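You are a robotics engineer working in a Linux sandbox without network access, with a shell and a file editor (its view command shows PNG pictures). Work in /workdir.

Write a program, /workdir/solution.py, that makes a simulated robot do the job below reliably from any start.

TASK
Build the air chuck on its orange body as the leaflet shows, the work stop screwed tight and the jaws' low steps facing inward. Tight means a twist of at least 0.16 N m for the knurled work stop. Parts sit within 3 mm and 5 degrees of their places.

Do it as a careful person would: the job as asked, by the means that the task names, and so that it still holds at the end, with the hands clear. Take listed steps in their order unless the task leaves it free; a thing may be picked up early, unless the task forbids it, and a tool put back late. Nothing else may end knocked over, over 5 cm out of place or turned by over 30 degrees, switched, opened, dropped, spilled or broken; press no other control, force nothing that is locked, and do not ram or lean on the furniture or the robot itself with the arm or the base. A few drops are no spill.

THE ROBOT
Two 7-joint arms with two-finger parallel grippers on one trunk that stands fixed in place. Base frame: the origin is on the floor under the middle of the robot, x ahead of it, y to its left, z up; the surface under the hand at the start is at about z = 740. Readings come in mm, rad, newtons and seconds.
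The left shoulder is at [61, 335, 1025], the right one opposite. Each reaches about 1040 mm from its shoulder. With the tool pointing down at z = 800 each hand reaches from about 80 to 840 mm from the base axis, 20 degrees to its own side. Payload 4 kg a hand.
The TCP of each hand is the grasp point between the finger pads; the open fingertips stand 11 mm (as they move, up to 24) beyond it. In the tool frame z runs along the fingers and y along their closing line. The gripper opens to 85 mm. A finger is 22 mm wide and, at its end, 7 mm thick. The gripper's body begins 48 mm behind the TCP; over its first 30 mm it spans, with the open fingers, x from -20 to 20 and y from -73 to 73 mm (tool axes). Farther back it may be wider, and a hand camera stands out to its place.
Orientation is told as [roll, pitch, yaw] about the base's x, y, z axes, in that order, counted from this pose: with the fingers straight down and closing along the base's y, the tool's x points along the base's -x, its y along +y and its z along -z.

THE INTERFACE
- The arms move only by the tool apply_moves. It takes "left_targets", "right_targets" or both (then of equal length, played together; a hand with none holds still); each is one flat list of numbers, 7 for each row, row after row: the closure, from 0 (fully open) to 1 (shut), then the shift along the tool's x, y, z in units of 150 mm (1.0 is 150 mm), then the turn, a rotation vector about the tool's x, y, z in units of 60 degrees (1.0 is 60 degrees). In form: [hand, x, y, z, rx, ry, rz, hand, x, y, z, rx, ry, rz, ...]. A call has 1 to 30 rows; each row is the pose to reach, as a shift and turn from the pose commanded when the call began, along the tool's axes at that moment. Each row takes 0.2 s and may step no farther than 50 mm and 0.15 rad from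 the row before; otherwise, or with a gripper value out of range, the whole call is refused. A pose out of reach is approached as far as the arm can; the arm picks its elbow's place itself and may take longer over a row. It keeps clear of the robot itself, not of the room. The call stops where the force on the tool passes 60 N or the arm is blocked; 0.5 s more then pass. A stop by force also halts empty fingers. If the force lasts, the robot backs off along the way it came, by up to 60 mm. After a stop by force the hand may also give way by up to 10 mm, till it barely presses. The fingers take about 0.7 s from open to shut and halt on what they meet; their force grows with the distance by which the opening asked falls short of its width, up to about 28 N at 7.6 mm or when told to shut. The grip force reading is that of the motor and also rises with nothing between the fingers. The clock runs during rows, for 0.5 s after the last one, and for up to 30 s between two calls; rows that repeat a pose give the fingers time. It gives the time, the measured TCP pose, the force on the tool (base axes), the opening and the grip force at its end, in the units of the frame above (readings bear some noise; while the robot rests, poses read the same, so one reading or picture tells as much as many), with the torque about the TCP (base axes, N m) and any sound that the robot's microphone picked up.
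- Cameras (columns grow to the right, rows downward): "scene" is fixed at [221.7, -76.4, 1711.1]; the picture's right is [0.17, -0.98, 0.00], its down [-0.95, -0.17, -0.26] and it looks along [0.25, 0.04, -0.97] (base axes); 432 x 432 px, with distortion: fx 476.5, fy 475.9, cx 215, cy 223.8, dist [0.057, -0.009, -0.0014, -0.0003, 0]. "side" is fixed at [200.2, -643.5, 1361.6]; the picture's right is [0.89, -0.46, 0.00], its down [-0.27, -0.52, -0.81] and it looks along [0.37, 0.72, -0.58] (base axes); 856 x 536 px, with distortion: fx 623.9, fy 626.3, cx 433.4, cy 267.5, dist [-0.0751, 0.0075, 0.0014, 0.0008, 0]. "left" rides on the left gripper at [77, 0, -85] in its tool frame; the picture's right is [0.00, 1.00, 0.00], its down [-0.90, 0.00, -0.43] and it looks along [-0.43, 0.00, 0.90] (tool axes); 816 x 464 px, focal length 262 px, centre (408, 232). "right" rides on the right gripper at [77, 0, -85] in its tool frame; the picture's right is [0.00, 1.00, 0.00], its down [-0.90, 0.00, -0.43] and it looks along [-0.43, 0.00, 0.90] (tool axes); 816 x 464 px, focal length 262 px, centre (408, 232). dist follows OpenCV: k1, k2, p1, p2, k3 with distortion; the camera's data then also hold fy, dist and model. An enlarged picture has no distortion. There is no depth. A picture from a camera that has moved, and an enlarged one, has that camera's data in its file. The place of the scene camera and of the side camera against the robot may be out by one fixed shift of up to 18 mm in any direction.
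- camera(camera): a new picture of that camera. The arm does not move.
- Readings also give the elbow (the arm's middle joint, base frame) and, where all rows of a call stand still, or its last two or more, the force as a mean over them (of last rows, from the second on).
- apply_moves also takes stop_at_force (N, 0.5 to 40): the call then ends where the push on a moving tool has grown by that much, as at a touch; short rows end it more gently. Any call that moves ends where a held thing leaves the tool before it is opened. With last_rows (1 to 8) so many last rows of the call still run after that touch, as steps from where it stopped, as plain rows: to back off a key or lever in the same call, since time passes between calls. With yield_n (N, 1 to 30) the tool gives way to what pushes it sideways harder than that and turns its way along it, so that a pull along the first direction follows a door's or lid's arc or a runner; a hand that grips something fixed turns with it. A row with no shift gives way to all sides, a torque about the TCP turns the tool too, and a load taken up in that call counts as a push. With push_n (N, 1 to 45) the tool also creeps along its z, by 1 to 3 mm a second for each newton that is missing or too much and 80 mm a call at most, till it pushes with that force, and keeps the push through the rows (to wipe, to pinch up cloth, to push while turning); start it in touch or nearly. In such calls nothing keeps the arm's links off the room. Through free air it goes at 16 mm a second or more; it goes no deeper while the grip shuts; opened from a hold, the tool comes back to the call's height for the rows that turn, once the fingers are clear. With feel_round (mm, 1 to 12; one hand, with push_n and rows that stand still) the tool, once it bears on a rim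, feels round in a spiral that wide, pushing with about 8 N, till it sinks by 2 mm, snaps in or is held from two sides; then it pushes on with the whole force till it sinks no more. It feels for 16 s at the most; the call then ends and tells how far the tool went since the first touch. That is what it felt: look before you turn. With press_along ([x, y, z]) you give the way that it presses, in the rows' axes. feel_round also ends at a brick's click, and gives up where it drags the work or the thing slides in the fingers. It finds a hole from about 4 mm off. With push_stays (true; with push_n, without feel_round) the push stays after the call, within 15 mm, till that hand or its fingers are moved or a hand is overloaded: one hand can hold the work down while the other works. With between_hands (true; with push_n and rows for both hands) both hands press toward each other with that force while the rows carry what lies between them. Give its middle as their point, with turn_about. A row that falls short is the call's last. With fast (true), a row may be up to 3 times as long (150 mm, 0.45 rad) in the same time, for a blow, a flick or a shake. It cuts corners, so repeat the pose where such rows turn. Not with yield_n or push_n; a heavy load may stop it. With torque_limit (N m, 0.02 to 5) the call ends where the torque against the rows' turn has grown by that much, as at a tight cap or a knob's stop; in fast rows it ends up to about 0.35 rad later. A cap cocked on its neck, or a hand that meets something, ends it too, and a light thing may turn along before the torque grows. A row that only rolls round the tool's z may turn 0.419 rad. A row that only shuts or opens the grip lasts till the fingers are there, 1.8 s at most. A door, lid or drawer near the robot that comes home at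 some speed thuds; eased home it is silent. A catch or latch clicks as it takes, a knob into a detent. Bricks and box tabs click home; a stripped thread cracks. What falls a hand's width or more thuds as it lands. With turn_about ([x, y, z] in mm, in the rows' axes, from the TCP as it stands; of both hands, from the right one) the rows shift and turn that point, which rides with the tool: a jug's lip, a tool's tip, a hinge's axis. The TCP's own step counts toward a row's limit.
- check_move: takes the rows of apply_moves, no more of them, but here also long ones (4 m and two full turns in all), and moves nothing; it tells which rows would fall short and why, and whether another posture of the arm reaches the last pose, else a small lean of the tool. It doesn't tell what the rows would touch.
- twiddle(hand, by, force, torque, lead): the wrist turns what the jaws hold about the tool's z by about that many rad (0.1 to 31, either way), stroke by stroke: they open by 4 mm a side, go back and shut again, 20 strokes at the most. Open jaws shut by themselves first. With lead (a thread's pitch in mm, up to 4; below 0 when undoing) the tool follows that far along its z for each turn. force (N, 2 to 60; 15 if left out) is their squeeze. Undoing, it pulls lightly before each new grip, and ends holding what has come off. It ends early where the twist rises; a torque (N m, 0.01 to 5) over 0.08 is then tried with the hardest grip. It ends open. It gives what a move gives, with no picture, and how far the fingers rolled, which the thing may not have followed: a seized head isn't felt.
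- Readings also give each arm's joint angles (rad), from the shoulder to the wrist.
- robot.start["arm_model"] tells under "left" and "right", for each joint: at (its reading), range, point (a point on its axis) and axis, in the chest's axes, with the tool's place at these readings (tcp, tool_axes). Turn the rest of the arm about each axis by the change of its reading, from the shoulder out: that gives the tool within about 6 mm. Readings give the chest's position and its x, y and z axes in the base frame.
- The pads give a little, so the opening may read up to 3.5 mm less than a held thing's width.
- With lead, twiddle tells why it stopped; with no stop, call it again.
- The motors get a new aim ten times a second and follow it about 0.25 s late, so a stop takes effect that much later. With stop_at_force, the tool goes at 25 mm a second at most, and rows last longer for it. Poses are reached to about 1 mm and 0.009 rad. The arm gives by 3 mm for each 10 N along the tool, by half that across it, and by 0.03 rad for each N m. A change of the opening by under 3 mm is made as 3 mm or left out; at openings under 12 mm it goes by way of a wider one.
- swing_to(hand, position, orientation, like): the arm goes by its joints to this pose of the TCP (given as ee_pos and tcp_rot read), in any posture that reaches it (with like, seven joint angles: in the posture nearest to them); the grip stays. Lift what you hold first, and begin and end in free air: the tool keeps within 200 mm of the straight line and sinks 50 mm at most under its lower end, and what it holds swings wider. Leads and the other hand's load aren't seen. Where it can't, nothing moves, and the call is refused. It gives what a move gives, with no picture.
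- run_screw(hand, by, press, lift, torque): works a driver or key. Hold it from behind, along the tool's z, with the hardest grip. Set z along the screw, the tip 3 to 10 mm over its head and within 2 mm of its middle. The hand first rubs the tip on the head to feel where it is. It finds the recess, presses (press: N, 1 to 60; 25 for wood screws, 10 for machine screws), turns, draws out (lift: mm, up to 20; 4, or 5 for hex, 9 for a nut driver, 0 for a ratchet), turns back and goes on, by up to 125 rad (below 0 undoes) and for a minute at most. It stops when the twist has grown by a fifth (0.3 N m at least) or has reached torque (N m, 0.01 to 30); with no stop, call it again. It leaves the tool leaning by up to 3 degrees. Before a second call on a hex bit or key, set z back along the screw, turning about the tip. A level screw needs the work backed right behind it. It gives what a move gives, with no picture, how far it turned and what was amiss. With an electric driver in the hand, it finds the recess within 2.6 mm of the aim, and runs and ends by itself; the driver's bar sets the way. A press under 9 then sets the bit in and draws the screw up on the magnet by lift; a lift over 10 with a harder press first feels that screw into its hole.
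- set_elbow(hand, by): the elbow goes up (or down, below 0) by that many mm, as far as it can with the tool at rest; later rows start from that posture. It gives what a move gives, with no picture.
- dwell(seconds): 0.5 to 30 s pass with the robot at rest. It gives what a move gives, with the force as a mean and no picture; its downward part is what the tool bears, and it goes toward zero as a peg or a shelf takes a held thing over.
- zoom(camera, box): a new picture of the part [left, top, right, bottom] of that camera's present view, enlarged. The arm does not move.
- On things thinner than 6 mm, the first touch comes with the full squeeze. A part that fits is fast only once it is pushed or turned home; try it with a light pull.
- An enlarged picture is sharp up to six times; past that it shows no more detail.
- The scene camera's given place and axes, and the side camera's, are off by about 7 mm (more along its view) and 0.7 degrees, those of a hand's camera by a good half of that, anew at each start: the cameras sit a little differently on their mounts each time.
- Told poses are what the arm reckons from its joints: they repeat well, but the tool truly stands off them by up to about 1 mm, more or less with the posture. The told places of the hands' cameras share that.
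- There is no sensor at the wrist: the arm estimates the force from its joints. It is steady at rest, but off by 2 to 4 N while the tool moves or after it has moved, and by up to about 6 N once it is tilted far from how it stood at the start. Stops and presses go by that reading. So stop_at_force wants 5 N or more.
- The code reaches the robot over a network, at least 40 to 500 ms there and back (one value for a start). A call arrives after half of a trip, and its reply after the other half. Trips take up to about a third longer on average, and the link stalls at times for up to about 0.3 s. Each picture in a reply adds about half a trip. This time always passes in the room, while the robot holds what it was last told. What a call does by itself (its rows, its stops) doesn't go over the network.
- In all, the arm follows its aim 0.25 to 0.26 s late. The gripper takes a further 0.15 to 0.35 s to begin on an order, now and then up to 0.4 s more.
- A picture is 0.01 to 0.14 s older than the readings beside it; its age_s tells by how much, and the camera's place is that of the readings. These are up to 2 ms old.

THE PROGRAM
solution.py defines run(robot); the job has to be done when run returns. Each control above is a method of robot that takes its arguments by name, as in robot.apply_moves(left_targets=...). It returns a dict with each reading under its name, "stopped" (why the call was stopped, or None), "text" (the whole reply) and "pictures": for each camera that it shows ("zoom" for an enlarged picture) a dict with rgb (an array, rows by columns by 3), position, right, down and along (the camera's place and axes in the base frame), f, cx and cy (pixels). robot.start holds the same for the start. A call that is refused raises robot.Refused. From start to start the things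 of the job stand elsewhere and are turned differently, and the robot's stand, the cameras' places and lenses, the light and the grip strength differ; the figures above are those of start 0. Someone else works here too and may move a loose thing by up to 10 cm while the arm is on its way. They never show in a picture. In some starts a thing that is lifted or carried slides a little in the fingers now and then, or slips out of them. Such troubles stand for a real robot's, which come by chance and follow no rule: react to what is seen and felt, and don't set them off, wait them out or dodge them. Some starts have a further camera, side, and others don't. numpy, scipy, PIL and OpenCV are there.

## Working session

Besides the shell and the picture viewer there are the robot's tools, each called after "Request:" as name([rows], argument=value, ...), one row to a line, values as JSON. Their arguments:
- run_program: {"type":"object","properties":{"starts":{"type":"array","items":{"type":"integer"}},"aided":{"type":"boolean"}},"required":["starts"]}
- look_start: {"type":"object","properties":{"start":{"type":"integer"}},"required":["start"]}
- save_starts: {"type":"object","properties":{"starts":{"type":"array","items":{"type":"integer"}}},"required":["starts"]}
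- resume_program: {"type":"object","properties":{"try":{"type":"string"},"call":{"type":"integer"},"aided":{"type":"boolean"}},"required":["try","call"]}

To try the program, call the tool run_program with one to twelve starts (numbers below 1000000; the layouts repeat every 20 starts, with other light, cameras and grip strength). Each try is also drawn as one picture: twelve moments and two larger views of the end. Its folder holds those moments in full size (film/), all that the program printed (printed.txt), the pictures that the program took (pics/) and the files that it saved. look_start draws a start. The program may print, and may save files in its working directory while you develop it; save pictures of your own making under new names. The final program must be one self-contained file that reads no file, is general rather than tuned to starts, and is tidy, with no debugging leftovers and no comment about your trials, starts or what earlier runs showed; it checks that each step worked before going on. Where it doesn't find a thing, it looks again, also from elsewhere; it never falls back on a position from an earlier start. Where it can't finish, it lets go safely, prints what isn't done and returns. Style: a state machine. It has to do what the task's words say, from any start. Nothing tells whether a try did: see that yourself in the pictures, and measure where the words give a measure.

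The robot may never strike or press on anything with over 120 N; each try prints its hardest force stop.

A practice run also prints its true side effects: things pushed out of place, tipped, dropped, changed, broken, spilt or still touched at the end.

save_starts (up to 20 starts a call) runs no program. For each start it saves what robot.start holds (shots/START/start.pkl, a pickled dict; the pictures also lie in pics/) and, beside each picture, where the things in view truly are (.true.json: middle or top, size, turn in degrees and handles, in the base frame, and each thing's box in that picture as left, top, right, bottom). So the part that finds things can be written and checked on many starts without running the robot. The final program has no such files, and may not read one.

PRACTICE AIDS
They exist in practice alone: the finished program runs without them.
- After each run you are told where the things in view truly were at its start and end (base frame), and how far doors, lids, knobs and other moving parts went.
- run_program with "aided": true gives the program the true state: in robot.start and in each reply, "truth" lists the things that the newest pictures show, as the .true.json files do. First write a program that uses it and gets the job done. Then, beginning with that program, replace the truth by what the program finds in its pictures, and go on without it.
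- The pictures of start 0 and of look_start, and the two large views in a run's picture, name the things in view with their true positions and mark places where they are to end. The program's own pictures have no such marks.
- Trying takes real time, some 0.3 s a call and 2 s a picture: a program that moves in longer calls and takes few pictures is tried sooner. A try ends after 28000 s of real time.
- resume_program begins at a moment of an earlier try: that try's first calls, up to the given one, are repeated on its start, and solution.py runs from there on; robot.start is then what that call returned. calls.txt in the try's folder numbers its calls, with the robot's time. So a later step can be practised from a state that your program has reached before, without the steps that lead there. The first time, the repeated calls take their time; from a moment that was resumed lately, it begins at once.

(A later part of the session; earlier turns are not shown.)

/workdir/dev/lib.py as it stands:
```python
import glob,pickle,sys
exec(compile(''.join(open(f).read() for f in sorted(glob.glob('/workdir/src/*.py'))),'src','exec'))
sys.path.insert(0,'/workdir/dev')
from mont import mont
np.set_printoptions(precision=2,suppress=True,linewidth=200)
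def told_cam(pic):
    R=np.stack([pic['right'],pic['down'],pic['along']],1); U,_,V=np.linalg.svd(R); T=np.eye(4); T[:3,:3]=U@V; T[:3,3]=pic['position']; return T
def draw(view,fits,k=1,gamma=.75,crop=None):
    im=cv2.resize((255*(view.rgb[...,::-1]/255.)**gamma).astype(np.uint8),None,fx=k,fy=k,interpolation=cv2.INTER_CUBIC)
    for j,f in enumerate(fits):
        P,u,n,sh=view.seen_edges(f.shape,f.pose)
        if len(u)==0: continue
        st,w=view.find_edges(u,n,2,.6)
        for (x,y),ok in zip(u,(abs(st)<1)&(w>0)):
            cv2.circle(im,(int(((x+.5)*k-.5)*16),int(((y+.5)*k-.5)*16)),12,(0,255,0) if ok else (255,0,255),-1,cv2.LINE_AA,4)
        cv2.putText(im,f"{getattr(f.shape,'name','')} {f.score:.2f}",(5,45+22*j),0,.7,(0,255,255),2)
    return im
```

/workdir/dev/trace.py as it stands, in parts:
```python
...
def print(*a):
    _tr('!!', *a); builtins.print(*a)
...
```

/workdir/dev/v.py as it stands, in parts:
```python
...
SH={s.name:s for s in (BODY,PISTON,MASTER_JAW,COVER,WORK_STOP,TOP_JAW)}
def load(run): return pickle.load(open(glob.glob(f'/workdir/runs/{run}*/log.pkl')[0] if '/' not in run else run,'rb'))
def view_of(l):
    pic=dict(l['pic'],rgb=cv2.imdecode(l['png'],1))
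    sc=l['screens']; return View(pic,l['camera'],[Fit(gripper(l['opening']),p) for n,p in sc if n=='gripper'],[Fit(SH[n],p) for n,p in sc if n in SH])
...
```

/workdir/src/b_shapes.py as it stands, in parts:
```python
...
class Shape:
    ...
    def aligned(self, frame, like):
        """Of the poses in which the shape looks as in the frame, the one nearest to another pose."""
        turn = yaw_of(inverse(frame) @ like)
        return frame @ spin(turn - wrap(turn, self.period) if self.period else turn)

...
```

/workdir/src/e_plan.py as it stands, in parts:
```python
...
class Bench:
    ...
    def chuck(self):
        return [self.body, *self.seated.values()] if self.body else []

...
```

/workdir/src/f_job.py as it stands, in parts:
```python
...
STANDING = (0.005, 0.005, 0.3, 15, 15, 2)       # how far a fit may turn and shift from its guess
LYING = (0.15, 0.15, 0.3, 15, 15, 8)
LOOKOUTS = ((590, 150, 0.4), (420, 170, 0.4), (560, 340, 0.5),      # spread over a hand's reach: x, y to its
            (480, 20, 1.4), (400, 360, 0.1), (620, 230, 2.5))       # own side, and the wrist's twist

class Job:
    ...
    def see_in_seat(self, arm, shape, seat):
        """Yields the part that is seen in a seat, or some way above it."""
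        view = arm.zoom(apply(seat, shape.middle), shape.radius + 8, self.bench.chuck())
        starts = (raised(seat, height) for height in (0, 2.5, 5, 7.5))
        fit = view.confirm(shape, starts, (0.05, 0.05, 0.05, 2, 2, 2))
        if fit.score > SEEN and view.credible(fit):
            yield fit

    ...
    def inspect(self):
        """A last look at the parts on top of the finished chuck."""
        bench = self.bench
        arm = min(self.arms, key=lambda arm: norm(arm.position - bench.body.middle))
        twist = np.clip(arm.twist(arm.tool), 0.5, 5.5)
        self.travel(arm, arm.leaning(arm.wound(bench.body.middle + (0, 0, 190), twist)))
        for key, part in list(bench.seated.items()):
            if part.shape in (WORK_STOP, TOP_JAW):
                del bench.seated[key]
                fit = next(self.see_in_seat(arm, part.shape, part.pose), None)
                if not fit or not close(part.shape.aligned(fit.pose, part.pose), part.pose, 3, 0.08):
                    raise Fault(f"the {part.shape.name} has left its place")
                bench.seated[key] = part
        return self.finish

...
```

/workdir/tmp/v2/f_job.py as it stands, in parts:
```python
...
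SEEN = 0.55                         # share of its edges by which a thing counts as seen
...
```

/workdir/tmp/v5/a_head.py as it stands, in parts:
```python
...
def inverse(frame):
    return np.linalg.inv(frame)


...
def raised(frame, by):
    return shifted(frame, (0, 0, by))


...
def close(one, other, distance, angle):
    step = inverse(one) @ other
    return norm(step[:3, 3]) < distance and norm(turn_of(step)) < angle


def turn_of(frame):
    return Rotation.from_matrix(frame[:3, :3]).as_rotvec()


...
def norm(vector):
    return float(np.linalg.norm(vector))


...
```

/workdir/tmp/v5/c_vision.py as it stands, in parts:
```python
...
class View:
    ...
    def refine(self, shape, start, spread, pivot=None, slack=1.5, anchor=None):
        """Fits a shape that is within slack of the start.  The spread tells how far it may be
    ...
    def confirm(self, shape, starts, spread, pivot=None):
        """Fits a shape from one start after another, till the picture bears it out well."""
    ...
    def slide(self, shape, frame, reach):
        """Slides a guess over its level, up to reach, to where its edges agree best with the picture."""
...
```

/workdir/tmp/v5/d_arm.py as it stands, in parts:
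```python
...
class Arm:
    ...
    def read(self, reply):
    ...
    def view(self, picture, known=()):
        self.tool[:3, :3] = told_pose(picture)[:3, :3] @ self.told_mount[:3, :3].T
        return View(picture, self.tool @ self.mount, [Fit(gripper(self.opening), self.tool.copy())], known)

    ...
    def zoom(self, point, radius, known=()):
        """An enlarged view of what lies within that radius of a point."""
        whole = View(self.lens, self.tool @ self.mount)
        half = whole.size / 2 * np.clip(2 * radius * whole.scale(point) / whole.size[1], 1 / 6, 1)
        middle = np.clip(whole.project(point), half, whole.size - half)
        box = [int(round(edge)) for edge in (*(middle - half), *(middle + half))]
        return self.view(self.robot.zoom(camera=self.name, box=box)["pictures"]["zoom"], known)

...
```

```bash
cd /workdir; cat src/c_vision.py; cat dev/build.py; cat dev/v.py; cat dev/cap.py
```

```text
# ------------------------------------------------------------------------------------ vision

SEEN, SURE = 0.55, 0.73     # shares of its edges by which a thing counts as seen, and as seen beyond doubt


@dataclass
class Fit:
    """A shape at a pose, and the share of its edges that a picture bears out."""
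    shape: Shape
    pose: np.ndarray
    score: float = 0.0

    @property
    def middle(self):
        return apply(self.pose, self.shape.middle)

    @property
    def points(self):
        return apply(self.pose, self.shape.points)

    def distance(self, points, limit=20.0):
        """How near any of the points comes, up to the limit."""
        near = points[np.linalg.norm(points - self.middle, axis=1) < self.shape.radius + limit]
        return self.shape.distance(apply(inverse(self.pose), near)).min(initial=limit)


class View:
    """A picture from a known camera pose (x right, y down, z along the view)."""

    def __init__(self, picture, camera, hand=(), known=()):
        self.rgb, self.f = picture["rgb"], picture["f"]
        self.centre = np.array([picture["cx"], picture["cy"]]) - 0.5
        self.size = np.array(self.rgb.shape[1::-1])
        self.camera, self.eye = camera, camera[:3, 3]
        self.hand, self.known = list(hand), list(known)
        self.screens = self.hand + self.known           # these may hide what is looked for
        self.blurs, self.maps = {}, {}

    @cached_property
    def tones(self):
        return 16 * np.sqrt(self.rgb.astype(np.float32) + 8)

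    def project(self, points):
        local = (points - self.eye) @ self.camera[:3, :3]
        return self.f * local[..., :2] / np.maximum(local[..., 2:], 1) + self.centre

    def scale(self, point):
        """Pixels for a millimetre at that point."""
        return self.f / max((point - self.eye) @ self.camera[:3, 2], 1)

    def on_level(self, pixels, z):
        """Where the rays of these pixels meet a level plane."""
        flat = (np.asarray(pixels) - self.centre) / self.f
        rays = flat @ self.camera[:3, :2].T + self.camera[:3, 2]
        return self.eye + rays * (z - self.eye[2]) / np.minimum(rays[..., 2:], -1e-3)

    def inside(self, pixels):
        return ((pixels > 3) & (pixels < self.size - 4)).all(-1)

    def hidden(self, points, screens, margin=0.0):
        """Which points lie behind any of the screens."""
        result = np.zeros(len(points), bool)
        for screen in screens:
            undo = inverse(screen.pose)
            local, eye = apply(undo, points), apply(undo, self.eye)
            for prism in screen.shape.solids:
                result |= prism.hides(local, eye, margin)
        return result

    def blurred(self, sigma):
        """The smoothed picture, and the slope that its grain alone gives."""
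        if sigma not in self.blurs:
            image = cv2.GaussianBlur(self.tones, (0, 0), sigma)
            grain = np.median(np.linalg.norm(image[::4, 2::4] - image[::4, :-2:4], axis=2)) / 2
            self.blurs[sigma] = image, grain
        return self.blurs[sigma]

    def seen_edges(self, shape, frame, thin=1, screened=True):
        """World points, pixels and picture normals of the edges in sight, and their share of all."""
        edges = shape.edges(apply(inverse(frame), self.eye), thin)
        points, tangents = apply(frame, edges[:, :3]), edges[:, 3:] @ frame[:3, :3].T
        pixels = self.project(points)
        along = self.project(points + 0.1 * tangents) - pixels
        length = np.linalg.norm(along, axis=1)
        keep = length > 0.02 * self.scale(points.mean(0))
        total = max(keep.sum(), 1)
        keep &= self.inside(pixels) & ~self.hidden(points, self.screens if screened else ())
        return points[keep], pixels[keep], unit(along[keep])[:, ::-1] * (-1, 1), keep.sum() / total

    def find_edges(self, pixels, normals, span, sigma):
        """For each pixel, the step along its normal to the likeliest edge, and a weight for it."""
        image, grain = self.blurred(sigma)
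        steps = np.arange(-span - 1, span + 1.01, 0.5)
        tangents = normals[:, ::-1] * (1, -1) * max(1.0, sigma)
        profile = 0
        for aside in (-1.5, 0, 1.5):
            where = ((pixels + aside * tangents)[:, None] + normals[:, None] * steps[:, None]).astype(np.float32)
            profile = profile + cv2.remap(image, where[..., 0], where[..., 1], cv2.INTER_LINEAR,
                                          borderMode=cv2.BORDER_REPLICATE) / 3
        slope = np.linalg.norm(profile[:, 2:] - profile[:, :-2], axis=2)
        before, here, after = slope[:, :-2], slope[:, 1:-1], slope[:, 2:]
        floor = max(2.5 * grain, 0.8 / sigma)
        peaks = (here >= before) & (here > after) & (here > np.maximum(floor, 0.1 * slope.max(1, keepdims=True)))
        merit = peaks * np.sqrt(here) * np.exp(-0.5 * (steps[2:-2] / (0.45 * span)) ** 2)
        best = np.arange(len(pixels)), merit.argmax(1)
        bend = np.minimum(before[best] - 2 * here[best] + after[best], -1e-6)
        step = steps[2:-2][best[1]] + np.clip(0.25 * (before[best] - after[best]) / bend, -0.25, 0.25)
        return step, (merit[best] > 0) * np.minimum(1, here[best] / (3 * floor))

    def refine(self, shape, start, spread, pivot=None, slack=1.5, anchor=None):
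        """Fits a shape that is within slack of the start.  The spread tells how far it may be
        turned about, and shifted along, the axes of the pivot from the anchor."""
        anchor = start if anchor is None else anchor
        pivot = pose(apply(anchor, shape.middle)) if pivot is None else pivot
        relative = inverse(pivot) @ start @ inverse(anchor) @ pivot
        change, frame = np.r_[turn_of(relative), relative[:3, 3]], start
        stiffness = np.diag(1 / np.square(spread))
        scale = self.scale(apply(start, shape.middle))
        widest = max(3.0, slack * scale)
        spans = [max(2.0, widest * 0.68 ** k) for k in range(int(np.log(widest / 2) / 0.38) + 3)]
        for span in spans:
            points, pixels, normals, _ = self.seen_edges(shape, frame, 2 if span > 4 else 1)
            if len(points) < 12:
                return Fit(shape, frame)
            step, weight = self.find_edges(pixels, normals, round(span), max(0.6, round(span / 3) / 2))
            local = (points - self.eye) @ self.camera[:3, :3]
            pull = np.c_[normals, -(normals * local[:, :2]).sum(1) / local[:, 2]] * self.f / local[:, 2:]
            pull = pull @ self.camera[:3, :3].T
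            jacobian = np.hstack([np.cross(points - apply(pivot, change[3:]), pull) @ pivot[:3, :3],
                                  pull @ pivot[:3, :3]])
            move = np.zeros(6)
            for tolerance in span * np.array([0.8, 0.5, 0.3, 0.25, 0.25]):
                trust = weight / (1 + ((step - jacobian @ move) / tolerance) ** 2) ** 2 / (4 * tolerance ** 2)
                move = np.linalg.solve(jacobian.T @ (trust[:, None] * jacobian) + stiffness,
                                       jacobian.T @ (trust * step) - stiffness @ change)
            change = change + move
            frame = pivot @ pose(change[3:], change[:3]) @ inverse(pivot) @ anchor
        return Fit(shape, frame, self.score(shape, frame))

    def confirm(self, shape, starts, spread, pivot=None):
        """Fits a shape from one start after another, till the picture bears it out well."""
        fits = []
        for start in starts:
            fits.append(self.refine(shape, start, spread, pivot, slack=2.5))
            if fits[-1].score > SURE:
                break
        return max(fits, key=lambda fit: fit.score)

    def score(self, shape, frame):
        """The share of the shape's edges in sight that the picture shows."""
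        points, pixels, normals, share = self.seen_edges(shape, frame)
        if len(points) < 12:
            return 0.0
        step, weight = self.find_edges(pixels, normals, 2, 0.6)
        return float(np.mean((abs(step) < 1.0) * np.minimum(1, 2 * weight))) * min(1, share / 0.25)

    def evidence(self, fit):
        """The length of a fit's edges that the picture shows, less a half of those that it lacks."""
        return (1.5 * fit.score - 0.5) * len(self.seen_edges(fit.shape, fit.pose)[0]) * fit.shape.spacing

    def blueness(self, fit):
        """How far blue outweighs red in the bluest tenth of a fit's outline; the rest may glare."""
        mask = np.zeros(self.size[::-1], np.uint8)
        cv2.fillConvexPoly(mask, cv2.convexHull(self.project(fit.points).astype(np.int32)), 1)
        red, _, blue = self.rgb[mask > 0].T + 1.0
        return np.percentile((blue - red) / (blue + red), 90) if len(red) else 0.0

    def credible(self, fit):
        """Rules out chance fits: a cover seen edge-on suits any straight edge, and the cover's hub
        has the outline of the work stop, though not its blue."""
        if fit.shape is COVER:
            return abs(fit.pose[:3, 2] @ unit(self.eye - fit.middle)) > 0.35
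        return fit.shape is not WORK_STOP or self.blueness(fit) > 0.15

    def edge_cells(self, pixels, normals, shrink):
        """Direction, row and column of edges in the edge maps."""
        cells = np.clip(np.round((pixels + 0.5) / shrink - 0.5).astype(int), 0, self.size // shrink - 1)
        directions = np.round(np.arctan2(normals[:, 1], normals[:, 0]) / (np.pi / 8)).astype(int) % 8
        return directions, cells[:, 1], cells[:, 0]

    def edge_maps(self, shrink):
        """The shrunken picture's edge strength in eight directions, without the known things' edges."""
        if shrink not in self.maps:
            small = cv2.resize(cv2.GaussianBlur(self.tones, (0, 0), 0.6 * shrink), None, fx=1 / shrink,
                               fy=1 / shrink, interpolation=cv2.INTER_LINEAR)
            dx, dy = cv2.Sobel(small, -1, 1, 0) / 8, cv2.Sobel(small, -1, 0, 1) / 8
            strength = np.sqrt((dx ** 2 + dy ** 2).sum(2)) + 1e-3
            strong = strength / (strength + 5) * strength / cv2.dilate(strength, np.ones((3, 3)))
            maps = np.stack([
                cv2.GaussianBlur(strong * (np.linalg.norm(dx * np.cos(a) + dy * np.sin(a), axis=2) / strength) ** 6,
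                                 (0, 0), 0.8) for a in np.arange(8) * np.pi / 8])
            known = np.zeros(maps.shape, bool)
            for thing in self.known:
                _, pixels, normals, _ = self.seen_edges(thing.shape, thing.pose, screened=False)
                known[self.edge_cells(pixels, normals, shrink)] = True
            self.maps[shrink] = maps * ~maximum_filter(known, (3, 5, 5), mode=("wrap", "constant", "constant"))
        return self.maps[shrink]

    def slide(self, shape, frame, reach):
        """Slides a guess over its level, up to reach, to where its edges agree best with the picture."""
        middle = apply(frame, shape.middle)
        scale = self.scale(middle)
        shrink = max(1, round(scale * min(shape.radius / 28, 1.4)))
        _, pixels, normals, share = self.seen_edges(shape, frame, 3)
        if share < 0.2:
            return Fit(shape, frame)
        count = int(np.ceil(reach * scale / shrink))
        padded = np.pad(self.edge_maps(shrink), ((0, 0), (count, count), (count, count)))
        windows = np.lib.stride_tricks.sliding_window_view(padded, (2 * count + 1,) * 2, axis=(1, 2))
        votes = windows[self.edge_cells(pixels, normals, shrink)].mean(0)
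        row, column = np.unravel_index(votes.argmax(), votes.shape)
        moved = self.on_level(self.project(middle) + shrink * (np.array([column, row]) - count), middle[2])
        return Fit(shape, shifted(frame, moved - middle), float(votes.max()))

    def likeliest(self, shape, guesses, reach, keep):
        return sorted((self.slide(shape, guess, reach) for guess in guesses), key=lambda fit: -fit.score)[:keep]

    def search(self, shape, guesses, reach, spread, keep=3):
        """The fits that grow from the likeliest of the guessed poses, the best first."""
        fits = [self.refine(shape, fit.pose, spread, slack=max(2.5, shape.radius / 14))
                for fit in self.likeliest(shape, guesses, reach, keep)]
        return sorted(fits, key=self.evidence, reverse=True)

    def strange_spots(self, middle, radius, size, others):
        """The places round a point, on its level, where a thing of that size would explain the most unknown edges."""
        shrink = max(1, round(self.scale(middle)))
        edges = self.edge_maps(shrink).max(0)
        cells = np.moveaxis(np.indices(edges.shape)[::-1], 0, -1)
        points = self.on_level(shrink * (cells + 0.5) - 0.5, middle[2])
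        near = np.linalg.norm(points - middle, axis=2) < radius
        near[near] = ~self.hidden(points[near], self.hand + others, 4)
        density = cv2.GaussianBlur(edges ** 2 * near, (0, 0), size ** 2 / 64 * self.scale(middle) / shrink)
        return [point for point, _ in islice(peaks(density, points, density.max() / 3, lambda _: 1.35 * size), 3)]


def peaks(values, points, least, gap):
    """Yields the points and values of a map's peaks, the highest first, each gap(value) from the next."""
    values = values.copy()
    while values.max() > least:
        cell = np.unravel_index(values.argmax(), values.shape)
        yield points[cell], float(values[cell])
        values[np.linalg.norm(points - points[cell], axis=2) < gap(values[cell])] = 0


class TableMap:
    """A view redrawn from straight above."""
    CELL = 2.5
    XS, YS = np.arange(150, 920, CELL), np.arange(-620, 620, CELL)

    def __init__(self, view, table, height):
        self.view = view
        self.points = np.stack(np.meshgrid(self.XS, self.YS, table + height, indexing="ij"), -1)[:, :, 0]
        pixels = view.project(self.points).astype(np.float32)
        self.feet = view.on_level(pixels, table)
        self.seen = view.inside(pixels) & (unit(view.eye - self.points)[..., 2] > 0.6)
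        self.seen &= ~self.behind(view.screens, self.seen, 3)
        self.tones = np.log(cv2.remap(view.rgb, pixels[..., 0], pixels[..., 1], cv2.INTER_LINEAR) + np.float32(12))

    @classmethod
    def cells(cls, points):
        """The rows and columns of the cells under the points."""
        return tuple(np.clip(np.round((points[..., axis] - ticks[0]) / cls.CELL).astype(int), 0, len(ticks) - 1)
                     for axis, ticks in enumerate((cls.XS, cls.YS)))

    @classmethod
    def depth(cls, cells):
        """How far each cell lies within the marked ones."""
        return cls.CELL * cv2.distanceTransform(cells.astype(np.uint8), cv2.DIST_L2, 5)

    def behind(self, screens, cells, margin):
        result = np.zeros_like(cells)
        result[cells] = self.view.hidden(self.feet[cells], screens, margin)
        return result

    def orange_spots(self):
        red, green, blue = np.moveaxis(self.tones, 2, 0)
        orange = np.clip(np.minimum(red - blue, 4 * (red - green)) - 0.5, 0, 0.8)
        orange = cv2.GaussianBlur(orange * self.seen, (0, 0), 14)
        return [point for point, _ in islice(peaks(orange, self.points, 0.06, lambda _: 130), 3)]

    def patches(self, cells, least):
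        """The connected patches of the marked cells that are at least that large."""
        _, labels, figures, _ = cv2.connectedComponentsWithStats(cells.astype(np.uint8), connectivity=4)
        areas = figures[1:, cv2.CC_STAT_AREA] * self.CELL ** 2
        return [labels == label + 1 for label in np.flatnonzero(areas > least)]

    def bare(self, middle, wide=np.inf):
        """The bare table: smooth patches of the colour that is commonest round the middle, and those
        of any colour that hold a circle so wide."""
        def alike(difference, hue, shade):
            brightness = difference.mean(-1, keepdims=True)
            return (np.linalg.norm(difference - brightness, axis=-1) < hue) & (abs(brightness[..., 0]) < shade)

        tones = cv2.GaussianBlur(self.tones, (0, 0), 0.8)
        slope = np.linalg.norm(cv2.morphologyEx(tones, cv2.MORPH_GRADIENT, np.ones((3, 3))), axis=2)
        smooth = self.patches(self.seen & (slope < 0.06 + 2 * np.median(slope[self.seen])), 3000)
        near = np.linalg.norm(self.points - middle, axis=2) < 300
        if not smooth:
            return np.zeros_like(near)
        colour = np.median(tones[max(smooth, key=lambda patch: (patch & near).sum())], axis=0)
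        core = np.any([patch for patch in smooth if 2 * self.depth(patch).max() > wide
                       or alike(np.median(tones[patch], axis=0) - colour, 0.13, 0.35)], axis=0)
        weight = core.astype(np.float32)
        local = cv2.blur(tones * weight[..., None], (25, 25)) / (cv2.blur(weight, (25, 25))[..., None] + 1e-6)
        return np.any(self.patches(core | self.seen & alike(self.tones - local, 0.09, 0.25), 1500), axis=0)

    def plain(self, bare, known):
        """The cells that show the bare table or a known thing."""
        return bare | self.behind(known, ~bare, 4)

    def blots(self, plain):
        """Middles and radii of the other patches, as far as they are of a part's size."""
        cells = self.seen & ~plain & (self.depth(self.depth(~plain) < 68) > 72)
        radii, found = cv2.GaussianBlur(self.depth(cells), (0, 0), 0.8), []
        for point, radius in peaks(radii, self.points, 6.3, lambda radius: radius + 14):
            ring = self.seen & (abs(np.linalg.norm(self.points - point, axis=2) - radius - 16) < 4)
            if plain[ring].sum() > 0.5 * ring.sum():
                found.append((point, radius))
        return found
import glob,sys,re
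src=''.join(open(f).read() for f in sorted(glob.glob('/workdir/src/*.py')))
src=re.sub(r'\n{4,}','\n\n\n',src)
if 'final' not in sys.argv:
    job=src[src.index('class Job'):]
    states=sorted(set(re.findall(r'self\.(\w+)',' '.join(re.findall(r'(?:return|state =) (self\.\w+(?: if .* else self\.\w+)?)\n',job))))&set(re.findall(r'def (\w+)\(self\):',job)))
    src+='\n\n_STATES = %r\n'%states+open('/workdir/dev/trace.py').read()
    for f in sys.argv[1:]: src+='\n\n'+open(f).read()
    print(states)
open('/workdir/solution.py','w').write(src)
compile(src,'solution.py','exec'); print(len(src.split('\n')),'lines')
"""usage: v.py RUN idx... [-a all fits] [-n no overlay] [-s scale] [-c cols]"""
from lib import *
SH={s.name:s for s in (BODY,PISTON,MASTER_JAW,COVER,WORK_STOP,TOP_JAW)}
def load(run): return pickle.load(open(glob.glob(f'/workdir/runs/{run}*/log.pkl')[0] if '/' not in run else run,'rb'))
def view_of(l):
    pic=dict(l['pic'],rgb=cv2.imdecode(l['png'],1))
    sc=l['screens']; return View(pic,l['camera'],[Fit(gripper(l['opening']),p) for n,p in sc if n=='gripper'],[Fit(SH[n],p) for n,p in sc if n in SH])
if __name__=='__main__':
    a=sys.argv[1:]; opt=lambda k,d:(type(d)(a[a.index(k)+1]) if k in a else d)
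    sc,cols=opt('-s',1.0),opt('-c',2); ims=[]; L=None
    for i,x in enumerate(a):
        if x[0]=='-' or a[i-1] in('-s','-c'): continue
        if not x.isdigit(): L=load(x); run=x; continue
        l=L[int(x)]; v=view_of(l)
        fs=[Fit(SH[n] if n in SH else finger_pads(85),p,s) for n,p,s,_ in l['fits'] if n in SH or n=='pads']
        if fs and '-a' not in a: fs=[max(fs,key=v.evidence)]
        im=draw(v,[] if '-n' in a else fs); cv2.putText(im,f"{run} #{x} {l['state']} {l['arm']}",(5,20),0,.6,(255,255,0),2); ims.append(im)
    mont(ims,'/workdir/tmp/m.png',cols,sc)
# ---- development hook: ends a run that takes too long
_survey0 = Job.search_table
def search_table(self, arm):
    if time.process_time() > CAP: raise RuntimeError('too long')
    return _survey0(self, arm)
Job.search_table = search_table
CAP = 700
```

```bash
cd /workdir; python3 dev/v.py 029_start189 59 60 61 62 63 64 -c 2 -s 0.9; grep -n -A12 "left its place" runs/029_start189/printed.txt | cut -c1-200 | head -60
```

```text
1:Setback in inspect: the top jaw has left its place
2-The chuck is built: all parts are in their places and the work stop is tight.
```

View /workdir/tmp/m.png

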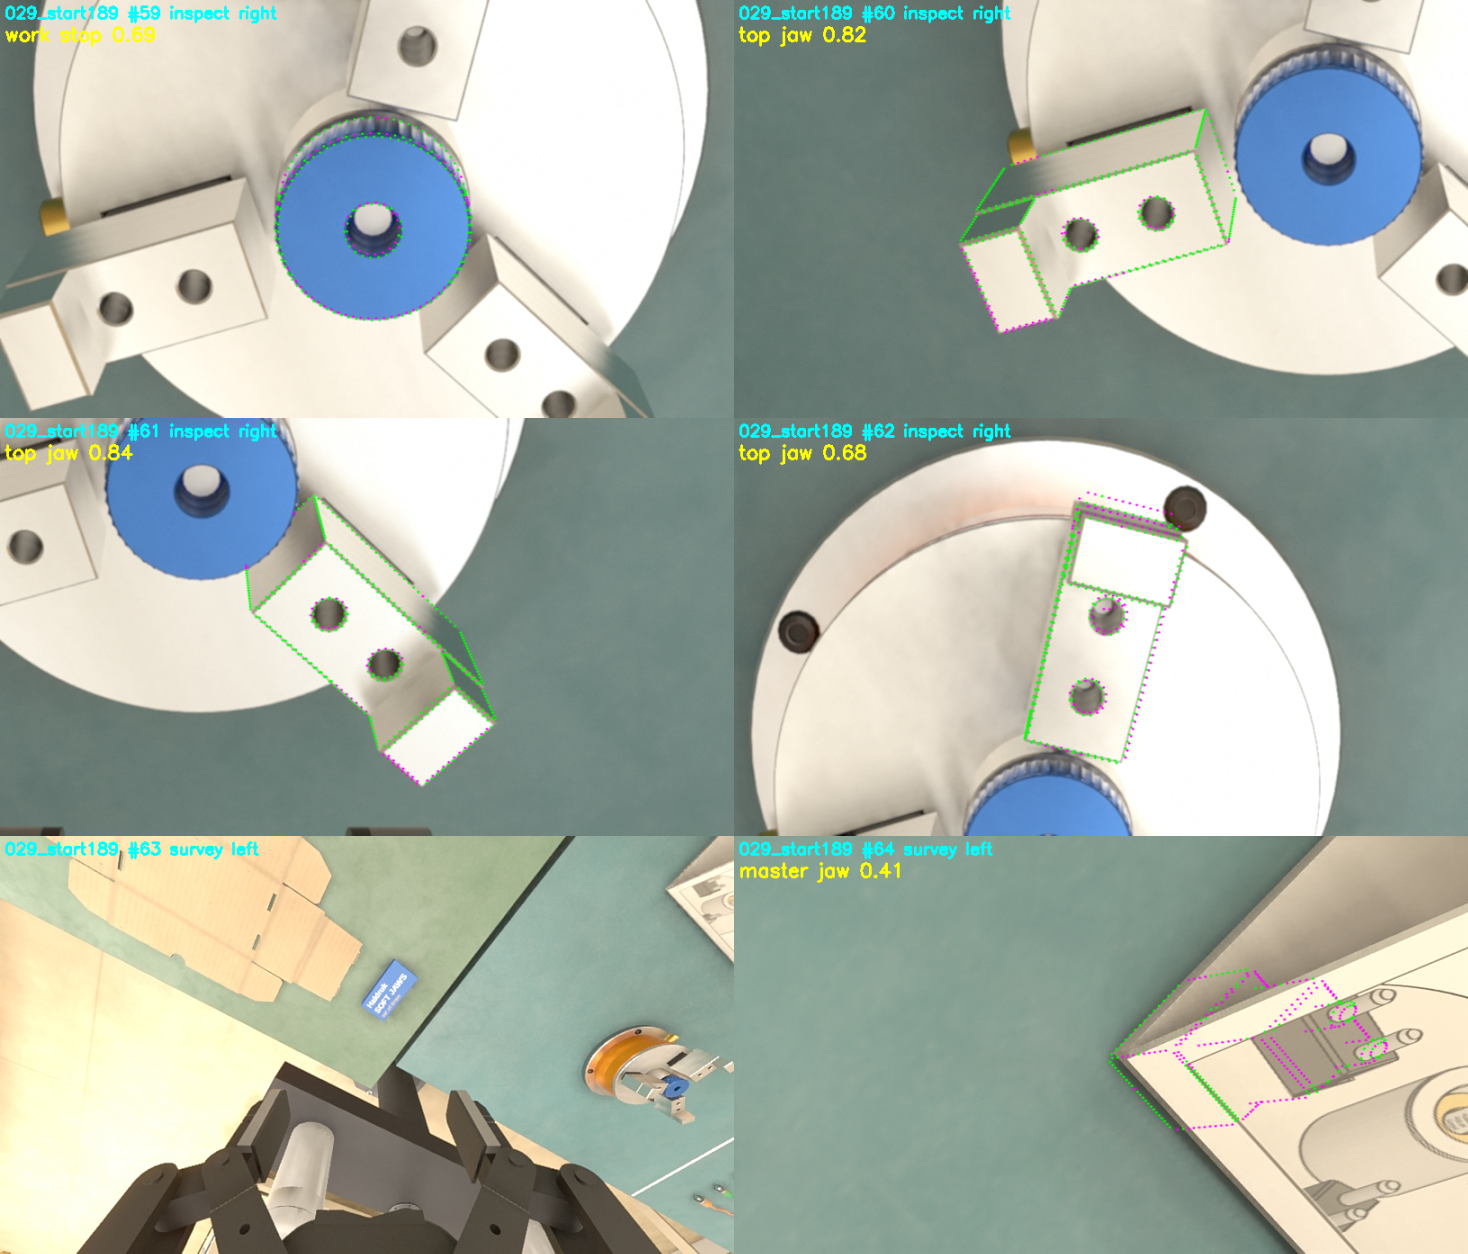

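```bash
cd /workdir; cat > dev/t18.py <<'E'
from v import *
import sys
for run in sorted(glob.glob('/workdir/runs/02[29]_*/log.pkl')):
    L=pickle.load(open(run,'rb'))
    for i,l in enumerate(L):
        if l['state']=='inspect' and l['fits']:
            v=view_of(l)
            n=l['fits'][0][0]; start=l['fits'][0][3]
            out=[]
            for n,p,s,st in l['fits']:
                try:
                    m=inverse(start)@SH[n].aligned(p,start)
                    out.append('%.2f d%.1f a%.3f'%(s,norm(m[:3,3]),norm(turn_of(m))))
                except Exception as e: out.append(str(type(st)))
            print(run.split('/')[3],i,n,out)
E
cd dev; sed -n 1,200p trace.py | grep -n -A8 "def refine"; cd ..; PYTHONPATH=dev python3 dev/t18.py | head -120
```

```text
Traceback (most recent call last):
  File "/workdir/dev/t18.py", line 1, in <module>
    from v import *
  File "/workdir/dev/v.py", line 2, in <module>
    from lib import *
  File "/workdir/dev/lib.py", line 2, in <module>
    exec(compile(''.join(open(f).read() for f in sorted(glob.glob('/workdir/src/*.py'))),'src','exec'))
    ~~~~^^^^^^^^^^^^^^^^^^^^^^^^^^^^^^^^^^^^^^^^^^^^^^^^^^^^^^^^^^^^^^^^^^^^^^^^^^^^^^^^^^^^^^^^^^^^^^^
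  File "src", line 13, in <module>
ModuleNotFoundError: No module named 'cv2'
```

```bash
cd /workdir; cat dev/trace.py; python3 dev/t18.py | head -120
```

```text
# ---- development tracing (not part of the final program)
import pickle, time, builtins
np.set_printoptions(precision=2, suppress=True, linewidth=200)
_LOG = []
_STATE = ['']
_TRACE = []
def _tr(*a): _TRACE.append(' '.join(map(str, a)))
def print(*a):
    _tr('!!', *a); builtins.print(*a)
def _wrap(cls, name, after):
    f = getattr(cls, name)
    def g(self, *a, **k):
        r = f(self, *a, **k); after(self, r, *a, **k); return r
    g.__name__ = name
    setattr(cls, name, g)
_SKIP = ('left_', 'right_', 'chest', 'clock', 'left joints allow', 'right joints allow')
def _read(s, r, reply):
    h = s.name
    _tr('   %s t%.1f' % (h[0], reply['clock']), s.position, 'yaw%.3f' % s.yaw, 'lean', (1000 * lean_of(s.tool @ DOWN)[:2]).round(), 'w', s.opening, reply[h + '_grip_force'], 'F', reply[h + '_ft_force'], 'q', np.array(reply[h + '_joint angles']), 'el', np.array(reply[h + '_elbow']).round(),
          [l for l in reply['text'].split('\n') if l and not l.startswith(_SKIP)] or '')
_wrap(Arm, 'read', _read)
_wrap(Arm, 'can_pass', lambda s, r, *t: _tr('      can_pass', s.name, r, 'slants %.2f %.2f' % (slant_of(t[1]), slant_of(t[4])), t[4][:3, 3]))
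def _view(s, v, picture, known=()):
    v.tag = len(_LOG)
    _LOG.append(dict(pic={k: x for k, x in picture.items() if k != 'rgb'}, png=cv2.imencode('.png', picture['rgb'])[1], camera=v.camera, arm=s.name, tool=s.tool.copy(), opening=s.opening, state=_STATE[0], fits=[], screens=[(f.shape.name, f.pose) for f in v.screens], table=_JOB[0].bench.table if _JOB else 740))
_wrap(Arm, 'view', _view)
_JOB = []
_wrap(Job, '__init__', lambda s, r, robot: _JOB.append(s))
_DEPTH = [0]
def _fitlog(name):
    f = getattr(View, name)
    def g(self, *a, **k):
        _DEPTH[0] += 1
        try: res = f(self, *a, **k)
        finally: _DEPTH[0] -= 1
        if not _DEPTH[0] and hasattr(self, 'tag'):
            r = res[0] if name == 'search' else res
            nm = getattr(r.shape, 'name', 'pads'); start = a[1] if name == 'refine' else None
            _LOG[self.tag]['fits'].append((nm, r.pose, r.score, start))
            fr = r.pose @ DOWN if nm == 'pads' else r.pose
            _tr('      #%d %s %.2f ev%.0f' % (self.tag, nm, r.score, self.evidence(r)), r.middle, 'yaw %.1f tilt %.1f' % (np.degrees(yaw_of(fr)), np.degrees(tilt_of(fr))),
                  *(('d', (r.pose - start)[:3, 3], np.degrees(turn_of(r.pose @ inverse(start)))) if start is not None else ()))
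        return res
    setattr(View, name, g)
_fitlog('refine'); _fitlog('search'); _fitlog('confirm')
def _hold(f):
    def g(self):
        before = self.move.grip.copy(); r = f(self); d = inverse(self.move.grip) @ before
        _tr('      hold', r, 'shift', (inverse(self.move.grip) - inverse(before))[:3, 3], 'turn', np.degrees(turn_of(d)))
        return r
    return g
Job.measure_hold = _hold(Job.measure_hold)
def _state(name):
    f = getattr(Job, name)
    def g(self, *a, **k):
        _STATE[0] = name
        m = self.move
        _tr('==', name, (m.arm.name, m.part.shape.name, m.seat, 'cost %.1f margin %.1f w %.0f slants %.0f %.0f' % (m.cost, m.margin, m.width, np.degrees(slant_of(m.grasp)), np.degrees(slant_of(m.goal @ m.grip)))) if m and name == 'pick' else '', 'cpu %.0f' % time.process_time())
        try: return f(self, *a, **k)
        finally:
            if self.move and name in ('insert', 'screw'): _tr('      gap %.2f' % self.move.gap(), 'miss', (inverse(self.move.goal) @ self.move.held.pose)[:2, 3])
    g.__name__ = name
    setattr(Job, name, g)
for _n in _STATES: _state(_n)
_run = run
def run(robot):
    try: _run(robot)
    finally:
        pickle.dump(_LOG, open('log.pkl', 'wb')); open('trace.txt', 'w').write('\n'.join(_TRACE) + '\n')
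022_start100 69 work stop ["<class 'NoneType'>"]
022_start100 70 top jaw ["<class 'NoneType'>"]
022_start100 71 top jaw ["<class 'NoneType'>"]
022_start100 72 top jaw ["<class 'NoneType'>"]
022_start101 69 work stop ["<class 'NoneType'>"]
022_start101 70 top jaw ["<class 'NoneType'>"]
022_start101 71 top jaw ["<class 'NoneType'>"]
022_start101 72 top jaw ["<class 'NoneType'>"]
022_start102 59 work stop ["<class 'NoneType'>"]
022_start102 60 top jaw ["<class 'NoneType'>"]
022_start102 61 top jaw ["<class 'NoneType'>"]
022_start102 62 top jaw ["<class 'NoneType'>"]
022_start103 64 work stop ["<class 'NoneType'>"]
022_start103 65 top jaw ["<class 'NoneType'>"]
022_start103 66 top jaw ["<class 'NoneType'>"]
022_start103 67 top jaw ["<class 'NoneType'>"]
022_start104 60 work stop ["<class 'NoneType'>"]
022_start104 61 top jaw ["<class 'NoneType'>"]
022_start104 62 top jaw ["<class 'NoneType'>"]
022_start104 63 top jaw ["<class 'NoneType'>"]
022_start105 62 work stop ["<class 'NoneType'>"]
022_start105 63 top jaw ["<class 'NoneType'>"]
022_start105 64 top jaw ["<class 'NoneType'>"]
022_start105 65 top jaw ["<class 'NoneType'>"]
022_start106 76 work stop ["<class 'NoneType'>"]
022_start106 77 top jaw ["<class 'NoneType'>"]
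022_start106 78 top jaw ["<class 'NoneType'>"]
022_start106 79 top jaw ["<class 'NoneType'>"]
022_start107 58 work stop ["<class 'NoneType'>"]
022_start107 59 top jaw ["<class 'NoneType'>"]
022_start107 60 top jaw ["<class 'NoneType'>"]
022_start107 61 top jaw ["<class 'NoneType'>"]
022_start108 73 work stop ["<class 'NoneType'>"]
022_start108 74 top jaw ["<class 'NoneType'>"]
022_start108 75 top jaw ["<class 'NoneType'>"]
022_start108 76 top jaw ["<class 'NoneType'>"]
022_start110 70 work stop ["<class 'NoneType'>"]
022_start110 71 top jaw ["<class 'NoneType'>"]
022_start110 72 top jaw ["<class 'NoneType'>"]
022_start110 73 top jaw ["<class 'NoneType'>"]
022_start111 77 work stop ["<class 'NoneType'>"]
022_start111 78 top jaw ["<class 'NoneType'>"]
022_start111 79 top jaw ["<class 'NoneType'>"]
022_start111 80 top jaw ["<class 'NoneType'>"]
029_start104 58 work stop ["<class 'NoneType'>"]
029_start104 59 top jaw ["<class 'NoneType'>"]
029_start104 60 top jaw ["<class 'NoneType'>"]
029_start104 61 top jaw ["<class 'NoneType'>"]
029_start109 78 work stop ["<class 'NoneType'>"]
029_start109 79 top jaw ["<class 'NoneType'>"]
029_start109 80 top jaw ["<class 'NoneType'>"]
029_start109 81 top jaw ["<class 'NoneType'>"]
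029_start114 58 work stop ["<class 'NoneType'>"]
029_start114 59 top jaw ["<class 'NoneType'>"]
029_start114 60 top jaw ["<class 'NoneType'>"]
029_start114 61 top jaw ["<class 'NoneType'>"]
029_start115 59 work stop ["<class 'NoneType'>"]
029_start115 60 top jaw ["<class 'NoneType'>"]
029_start115 61 top jaw ["<class 'NoneType'>"]
029_start115 62 top jaw ["<class 'NoneType'>"]
029_start116 71 work stop ["<class 'NoneType'>"]
029_start116 72 top jaw ["<class 'NoneType'>"]
029_start116 73 top jaw ["<class 'NoneType'>"]
029_start116 74 top jaw ["<class 'NoneType'>"]
029_start117 64 work stop ["<class 'NoneType'>"]
029_start117 65 top jaw ["<class 'NoneType'>"]
029_start117 66 top jaw ["<class 'NoneType'>"]
029_start117 67 top jaw ["<class 'NoneType'>"]
029_start118 68 work stop ["<class 'NoneType'>"]
029_start118 69 top jaw ["<class 'NoneType'>"]
029_start118 70 top jaw ["<class 'NoneType'>"]
029_start118 71 top jaw ["<class 'NoneType'>"]
029_start139 69 work stop ["<class 'NoneType'>"]
029_start139 70 top jaw ["<class 'NoneType'>"]
029_start139 71 top jaw ["<class 'NoneType'>"]
029_start139 72 top jaw ["<class 'NoneType'>"]
029_start147 60 work stop ["<class 'NoneType'>"]
029_start147 61 top jaw ["<class 'NoneType'>"]
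029_start147 62 top jaw ["<class 'NoneType'>"]
029_start147 63 top jaw ["<class 'NoneType'>"]
029_start172 67 work stop ["<class 'NoneType'>"]
029_start172 68 top jaw ["<class 'NoneType'>"]
029_start172 69 top jaw ["<class 'NoneType'>"]
029_start172 70 top jaw ["<class 'NoneType'>"]
029_start189 59 work stop ["<class 'NoneType'>"]
029_start189 60 top jaw ["<class 'NoneType'>"]
029_start189 61 top jaw ["<class 'NoneType'>"]
029_start189 62 top jaw ["<class 'NoneType'>"]
029_start189 115 work stop ["<class 'NoneType'>"]
029_start189 116 top jaw ["<class 'NoneType'>"]
029_start189 117 top jaw ["<class 'NoneType'>"]
029_start189 118 top jaw ["<class 'NoneType'>"]
```

```bash
cd /workdir; cat > dev/t18.py <<'E'
from v import *
import sys
for run in sorted(glob.glob('/workdir/runs/02[29]_*/log.pkl')):
    L=pickle.load(open(run,'rb'))
    I=[(i,l) for i,l in enumerate(L) if l['state']=='inspect' and l['fits']]
    every=[(n,p) for _,l in I for n,p in l['screens'] if n in('top jaw','work stop')]
    for i,l in I:
        v=view_of(l)
        n,seat=next((n,p) for n,p in every if n==l['fits'][0][0] and not any(m==n and close(p,q,5,1) for m,q in l['screens']))
        out=[]
        for h in (0,2.5,5,7.5):
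            f=v.refine(SH[n],raised(seat,h),(0.05,0.05,0.05,2,2,2),slack=2.5)
            m=inverse(seat)@SH[n].aligned(f.pose,seat)
            out.append('%.2f d%.1f a%.3f'%(f.score,norm(m[:3,3]),norm(turn_of(m))))
            if f.score>SURE: break
        if len(out)>1 or norm(m[:3,3])>1.5 or norm(turn_of(m))>0.03: print(run.split('/')[3],i,n,out)
E
python3 dev/t18.py
```

```text
022_start103 65 top jaw ['0.98 d1.8 a0.006']
022_start103 66 top jaw ['0.95 d1.6 a0.004']
022_start105 62 work stop ['0.70 d1.0 a0.003', '0.73 d1.0 a0.005', '0.69 d1.3 a0.010', '0.50 d3.1 a0.004']
022_start110 70 work stop ['0.73 d0.7 a0.005', '0.75 d0.8 a0.007']
022_start111 78 top jaw ['0.82 d2.0 a0.022']
022_start111 79 top jaw ['0.94 d1.6 a0.007']
029_start115 60 top jaw ['0.96 d1.6 a0.007']
029_start117 65 top jaw ['0.95 d1.5 a0.006']
029_start117 66 top jaw ['0.95 d1.9 a0.005']
029_start139 69 work stop ['0.85 d1.8 a0.001']
029_start189 59 work stop ['0.69 d1.1 a0.007', '0.68 d1.2 a0.009', '0.67 d1.3 a0.011', '0.55 d4.2 a0.025']
029_start189 61 top jaw ['0.84 d1.8 a0.005']
029_start189 62 top jaw ['0.55 d1.4 a0.032', '0.62 d4.2 a0.040', '0.64 d4.4 a0.040', '0.68 d5.0 a0.051']
029_start189 115 work stop ['0.84 d1.8 a0.006']
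029_start189 116 top jaw ['0.94 d1.7 a0.006']
```

```bash
cd /workdir; cat > dev/t18.py <<'E'
from v import *
import sys
for run in sorted(glob.glob('/workdir/runs/02[29]_*/log.pkl')):
    L=pickle.load(open(run,'rb'))
    I=[(i,l) for i,l in enumerate(L) if l['state']=='inspect' and l['fits']]
    every=[(n,p) for _,l in I for n,p in l['screens'] if n in('top jaw','work stop')]
    for i,l in I:
        v=view_of(l)
        n,seat=next((n,p) for n,p in every if n==l['fits'][0][0] and not any(m==n and close(p,q,5,1) for m,q in l['screens']))
        out=[]
        for st in (seat,v.slide(SH[n],seat,4).pose,raised(seat,-2.5)):
            f=v.refine(SH[n],st,(0.05,0.05,0.05,2,2,2),slack=2.5)
            m=inverse(seat)@SH[n].aligned(f.pose,seat)
            out.append('%.2f d%.1f a%.3f'%(f.score,norm(m[:3,3]),norm(turn_of(m))))
            if f.score>SURE: break
        if len(out)>1 : print(run.split('/')[3],i,n,out, m[:3,3].round(1))
E
python3 dev/t18.py
```

```text
022_start105 62 work stop ['0.70 d1.0 a0.003', '0.70 d0.9 a0.004', '0.70 d0.9 a0.005'] [-0.3 -0.7  0.5]
022_start110 70 work stop ['0.73 d0.7 a0.005', '0.73 d0.7 a0.004', '0.73 d0.6 a0.002'] [-0.4 -0.   0.4]
029_start189 59 work stop ['0.69 d1.1 a0.007', '0.70 d1.1 a0.007', '0.37 d1.8 a0.022'] [-0.3  0.2 -1.7]
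029_start189 62 top jaw ['0.55 d1.4 a0.032', '0.69 d1.4 a0.025', '0.70 d1.4 a0.025'] [-1.2 -0.6 -0.5]
```

```bash
cd /workdir; python3 - <<'E'
def sub(f,a,b):
    s=open(f).read(); assert s.count(a)==1,(f,a); open(f,'w').write(s.replace(a,b))
f='src/f_job.py'
sub(f,"""LYING = (0.15, 0.15, 0.3, 15, 15, 8)
""","""LYING = (0.15, 0.15, 0.3, 15, 15, 8)
SEATED = (0.05, 0.05, 0.05, 2, 2, 2)
""")
sub(f,"""        starts = (raised(seat, height) for height in (0, 2.5, 5, 7.5))
        fit = view.confirm(shape, starts, (0.05, 0.05, 0.05, 2, 2, 2))
""","""        fit = view.confirm(shape, (raised(seat, height) for height in (0, 2.5, 5, 7.5)), SEATED)
""")
sub(f,"""                fit = next(self.see_in_seat(arm, part.shape, part.pose), None)
                if not fit or not close(part.shape.aligned(fit.pose, part.pose), part.pose, 3, 0.08):
""","""                view = arm.zoom(part.middle, part.shape.radius + 8, bench.chuck())
                fit = view.confirm(part.shape, (part.pose, view.slide(part.shape, part.pose, 4).pose), SEATED)
                if fit.score < SEEN or not close(part.shape.aligned(fit.pose, part.pose), part.pose, 3, 0.08):
""")
E
python3 dev/build.py dev/cap.py; awk 'length>120' src/*.py; cat dev/t9.py; time python3 dev/t9.py 100 101 102 103 113 | tail -30
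```

```text
['aim', 'calibrate', 'carry', 'check', 'choose', 'find_body', 'finish', 'give_up', 'insert', 'inspect', 'level', 'pick', 'recover', 'release', 'screw', 'set_down', 'survey', 'unscrew']
1710 lines
"""offline planning over the saved layouts"""
from lib import *
import json,time
NAMES={'chuck piston':PISTON,'master jaw':MASTER_JAW,'chuck cover':COVER,'knurled work stop':WORK_STOP,'stepped top jaw':TOP_JAW}
class R: pass
def scene(n):
    d=pickle.load(open(f'shots/{n}/start.pkl','rb')); r=R(); r.start=d; d.setdefault('stopped',None)
    arms=[Arm(r,'left'),Arm(r,'right')]; b=Bench(); th={}
    for f in glob.glob(f'shots/{n}/pics/*.true.json'):
        for t in json.load(open(f))['things']:
            if t['name'] in NAMES: th[tuple(t['centre'])]=t
    b.loose=[Fit(NAMES[t['name']],upright(*c[:2],740,np.radians(t['yaw']))) for c,t in th.items()]
    views=[a.view(d['pictures'][a.name]) for a in arms]; fs=[]
    for v in views:
        for p in TableMap(v,740,40).orange_spots(): fs.append(v.search(BODY,[upright(*p[:2],740,a) for a in BODY.turns(.2)],30,[.005,.005,.3,20,20,10])[0])
    f=max(fs,key=lambda f:f.score); b.body=Fit(BODY,upright(*f.pose[:2,3],740,yaw_of(f.pose)))
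    for v in views:
        m=TableMap(v,740,15); b.plain|=m.plain(m.bare(b.body.middle),b.things())
    return arms,b
if __name__=='__main__':
  for n in map(int,sys.argv[1:]):
    arms,b=scene(n); out=[]; t0=time.time()
    while b.step is not None and len(out)<14:
        parts=[p for p in b.loose if p.shape is b.kind.shape]
        m=next(Planner(b,arms).moves(parts),None)
        if m is None: out.append('NONE '+b.kind.shape.name+str(len(parts))); break
        out.append('%s%s%s c%.1f m%.1f'%(m.arm.name[0],m.part.shape.name[0].upper(),'' if m.seat is not None else '->%s sl%.0f'%(m.goal[:2,3].round(),np.degrees(slant_of(m.grasp))),m.cost,m.margin))
        b.forget(m.part.middle,1)
        if m.seat is None: b.loose.append(Fit(m.part.shape,m.goal))
        else: b.seated[b.step,m.seat]=Fit(m.part.shape,m.goal)
    print(n,b.body.pose[:2,3].round(),' | '.join(out),'%.0fs'%(time.time()-t0))
100 [542.  27.] rP c4.9 m6.0 | rM c5.2 m6.0 | rM c5.3 m6.0 | rM c5.8 m6.0 | lC c6.0 m6.0 | lW c5.1 m6.0 | rT c2.5 m6.0 | rT c3.0 m6.0 | rT c3.3 m6.0 1s
101 [530.  26.] rP c4.7 m6.0 | rM c5.1 m6.0 | lM c5.3 m6.0 | rM c5.8 m6.0 | lC c5.7 m6.0 | rW c5.1 m6.0 | lT c2.2 m6.0 | lT c2.6 m6.0 | rT c2.7 m6.0 1s
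102 [582. -17.] lP c5.2 m6.0 | rM c5.1 m6.0 | rM c5.2 m6.0 | lM c5.3 m6.0 | lC c5.9 m6.0 | lW c4.9 m6.0 | rT c2.5 m6.0 | rT c3.1 m6.0 | rT c4.7 m6.0 1s
103 [536.  31.] lP c4.6 m6.0 | lM c5.4 m6.0 | rM c5.5 m6.0 | rM c6.1 m6.0 | lC c6.0 m6.0 | lW c5.1 m6.0 | lT c2.3 m6.0 | rT c2.5 m6.0 | lT c2.5 m6.0 1s
113 [577. -20.] rP c5.0 m6.0 | rM c5.3 m6.0 | lM c5.4 m6.0 | rM c6.1 m6.0 | rC c5.6 m6.0 | lW c5.1 m6.0 | rT c2.5 m6.0 | rT c2.6 m6.0 | rT c7.1 m6.0 1s
real	0m19.441s
user	0m25.366s
sys	0m0.443s
```

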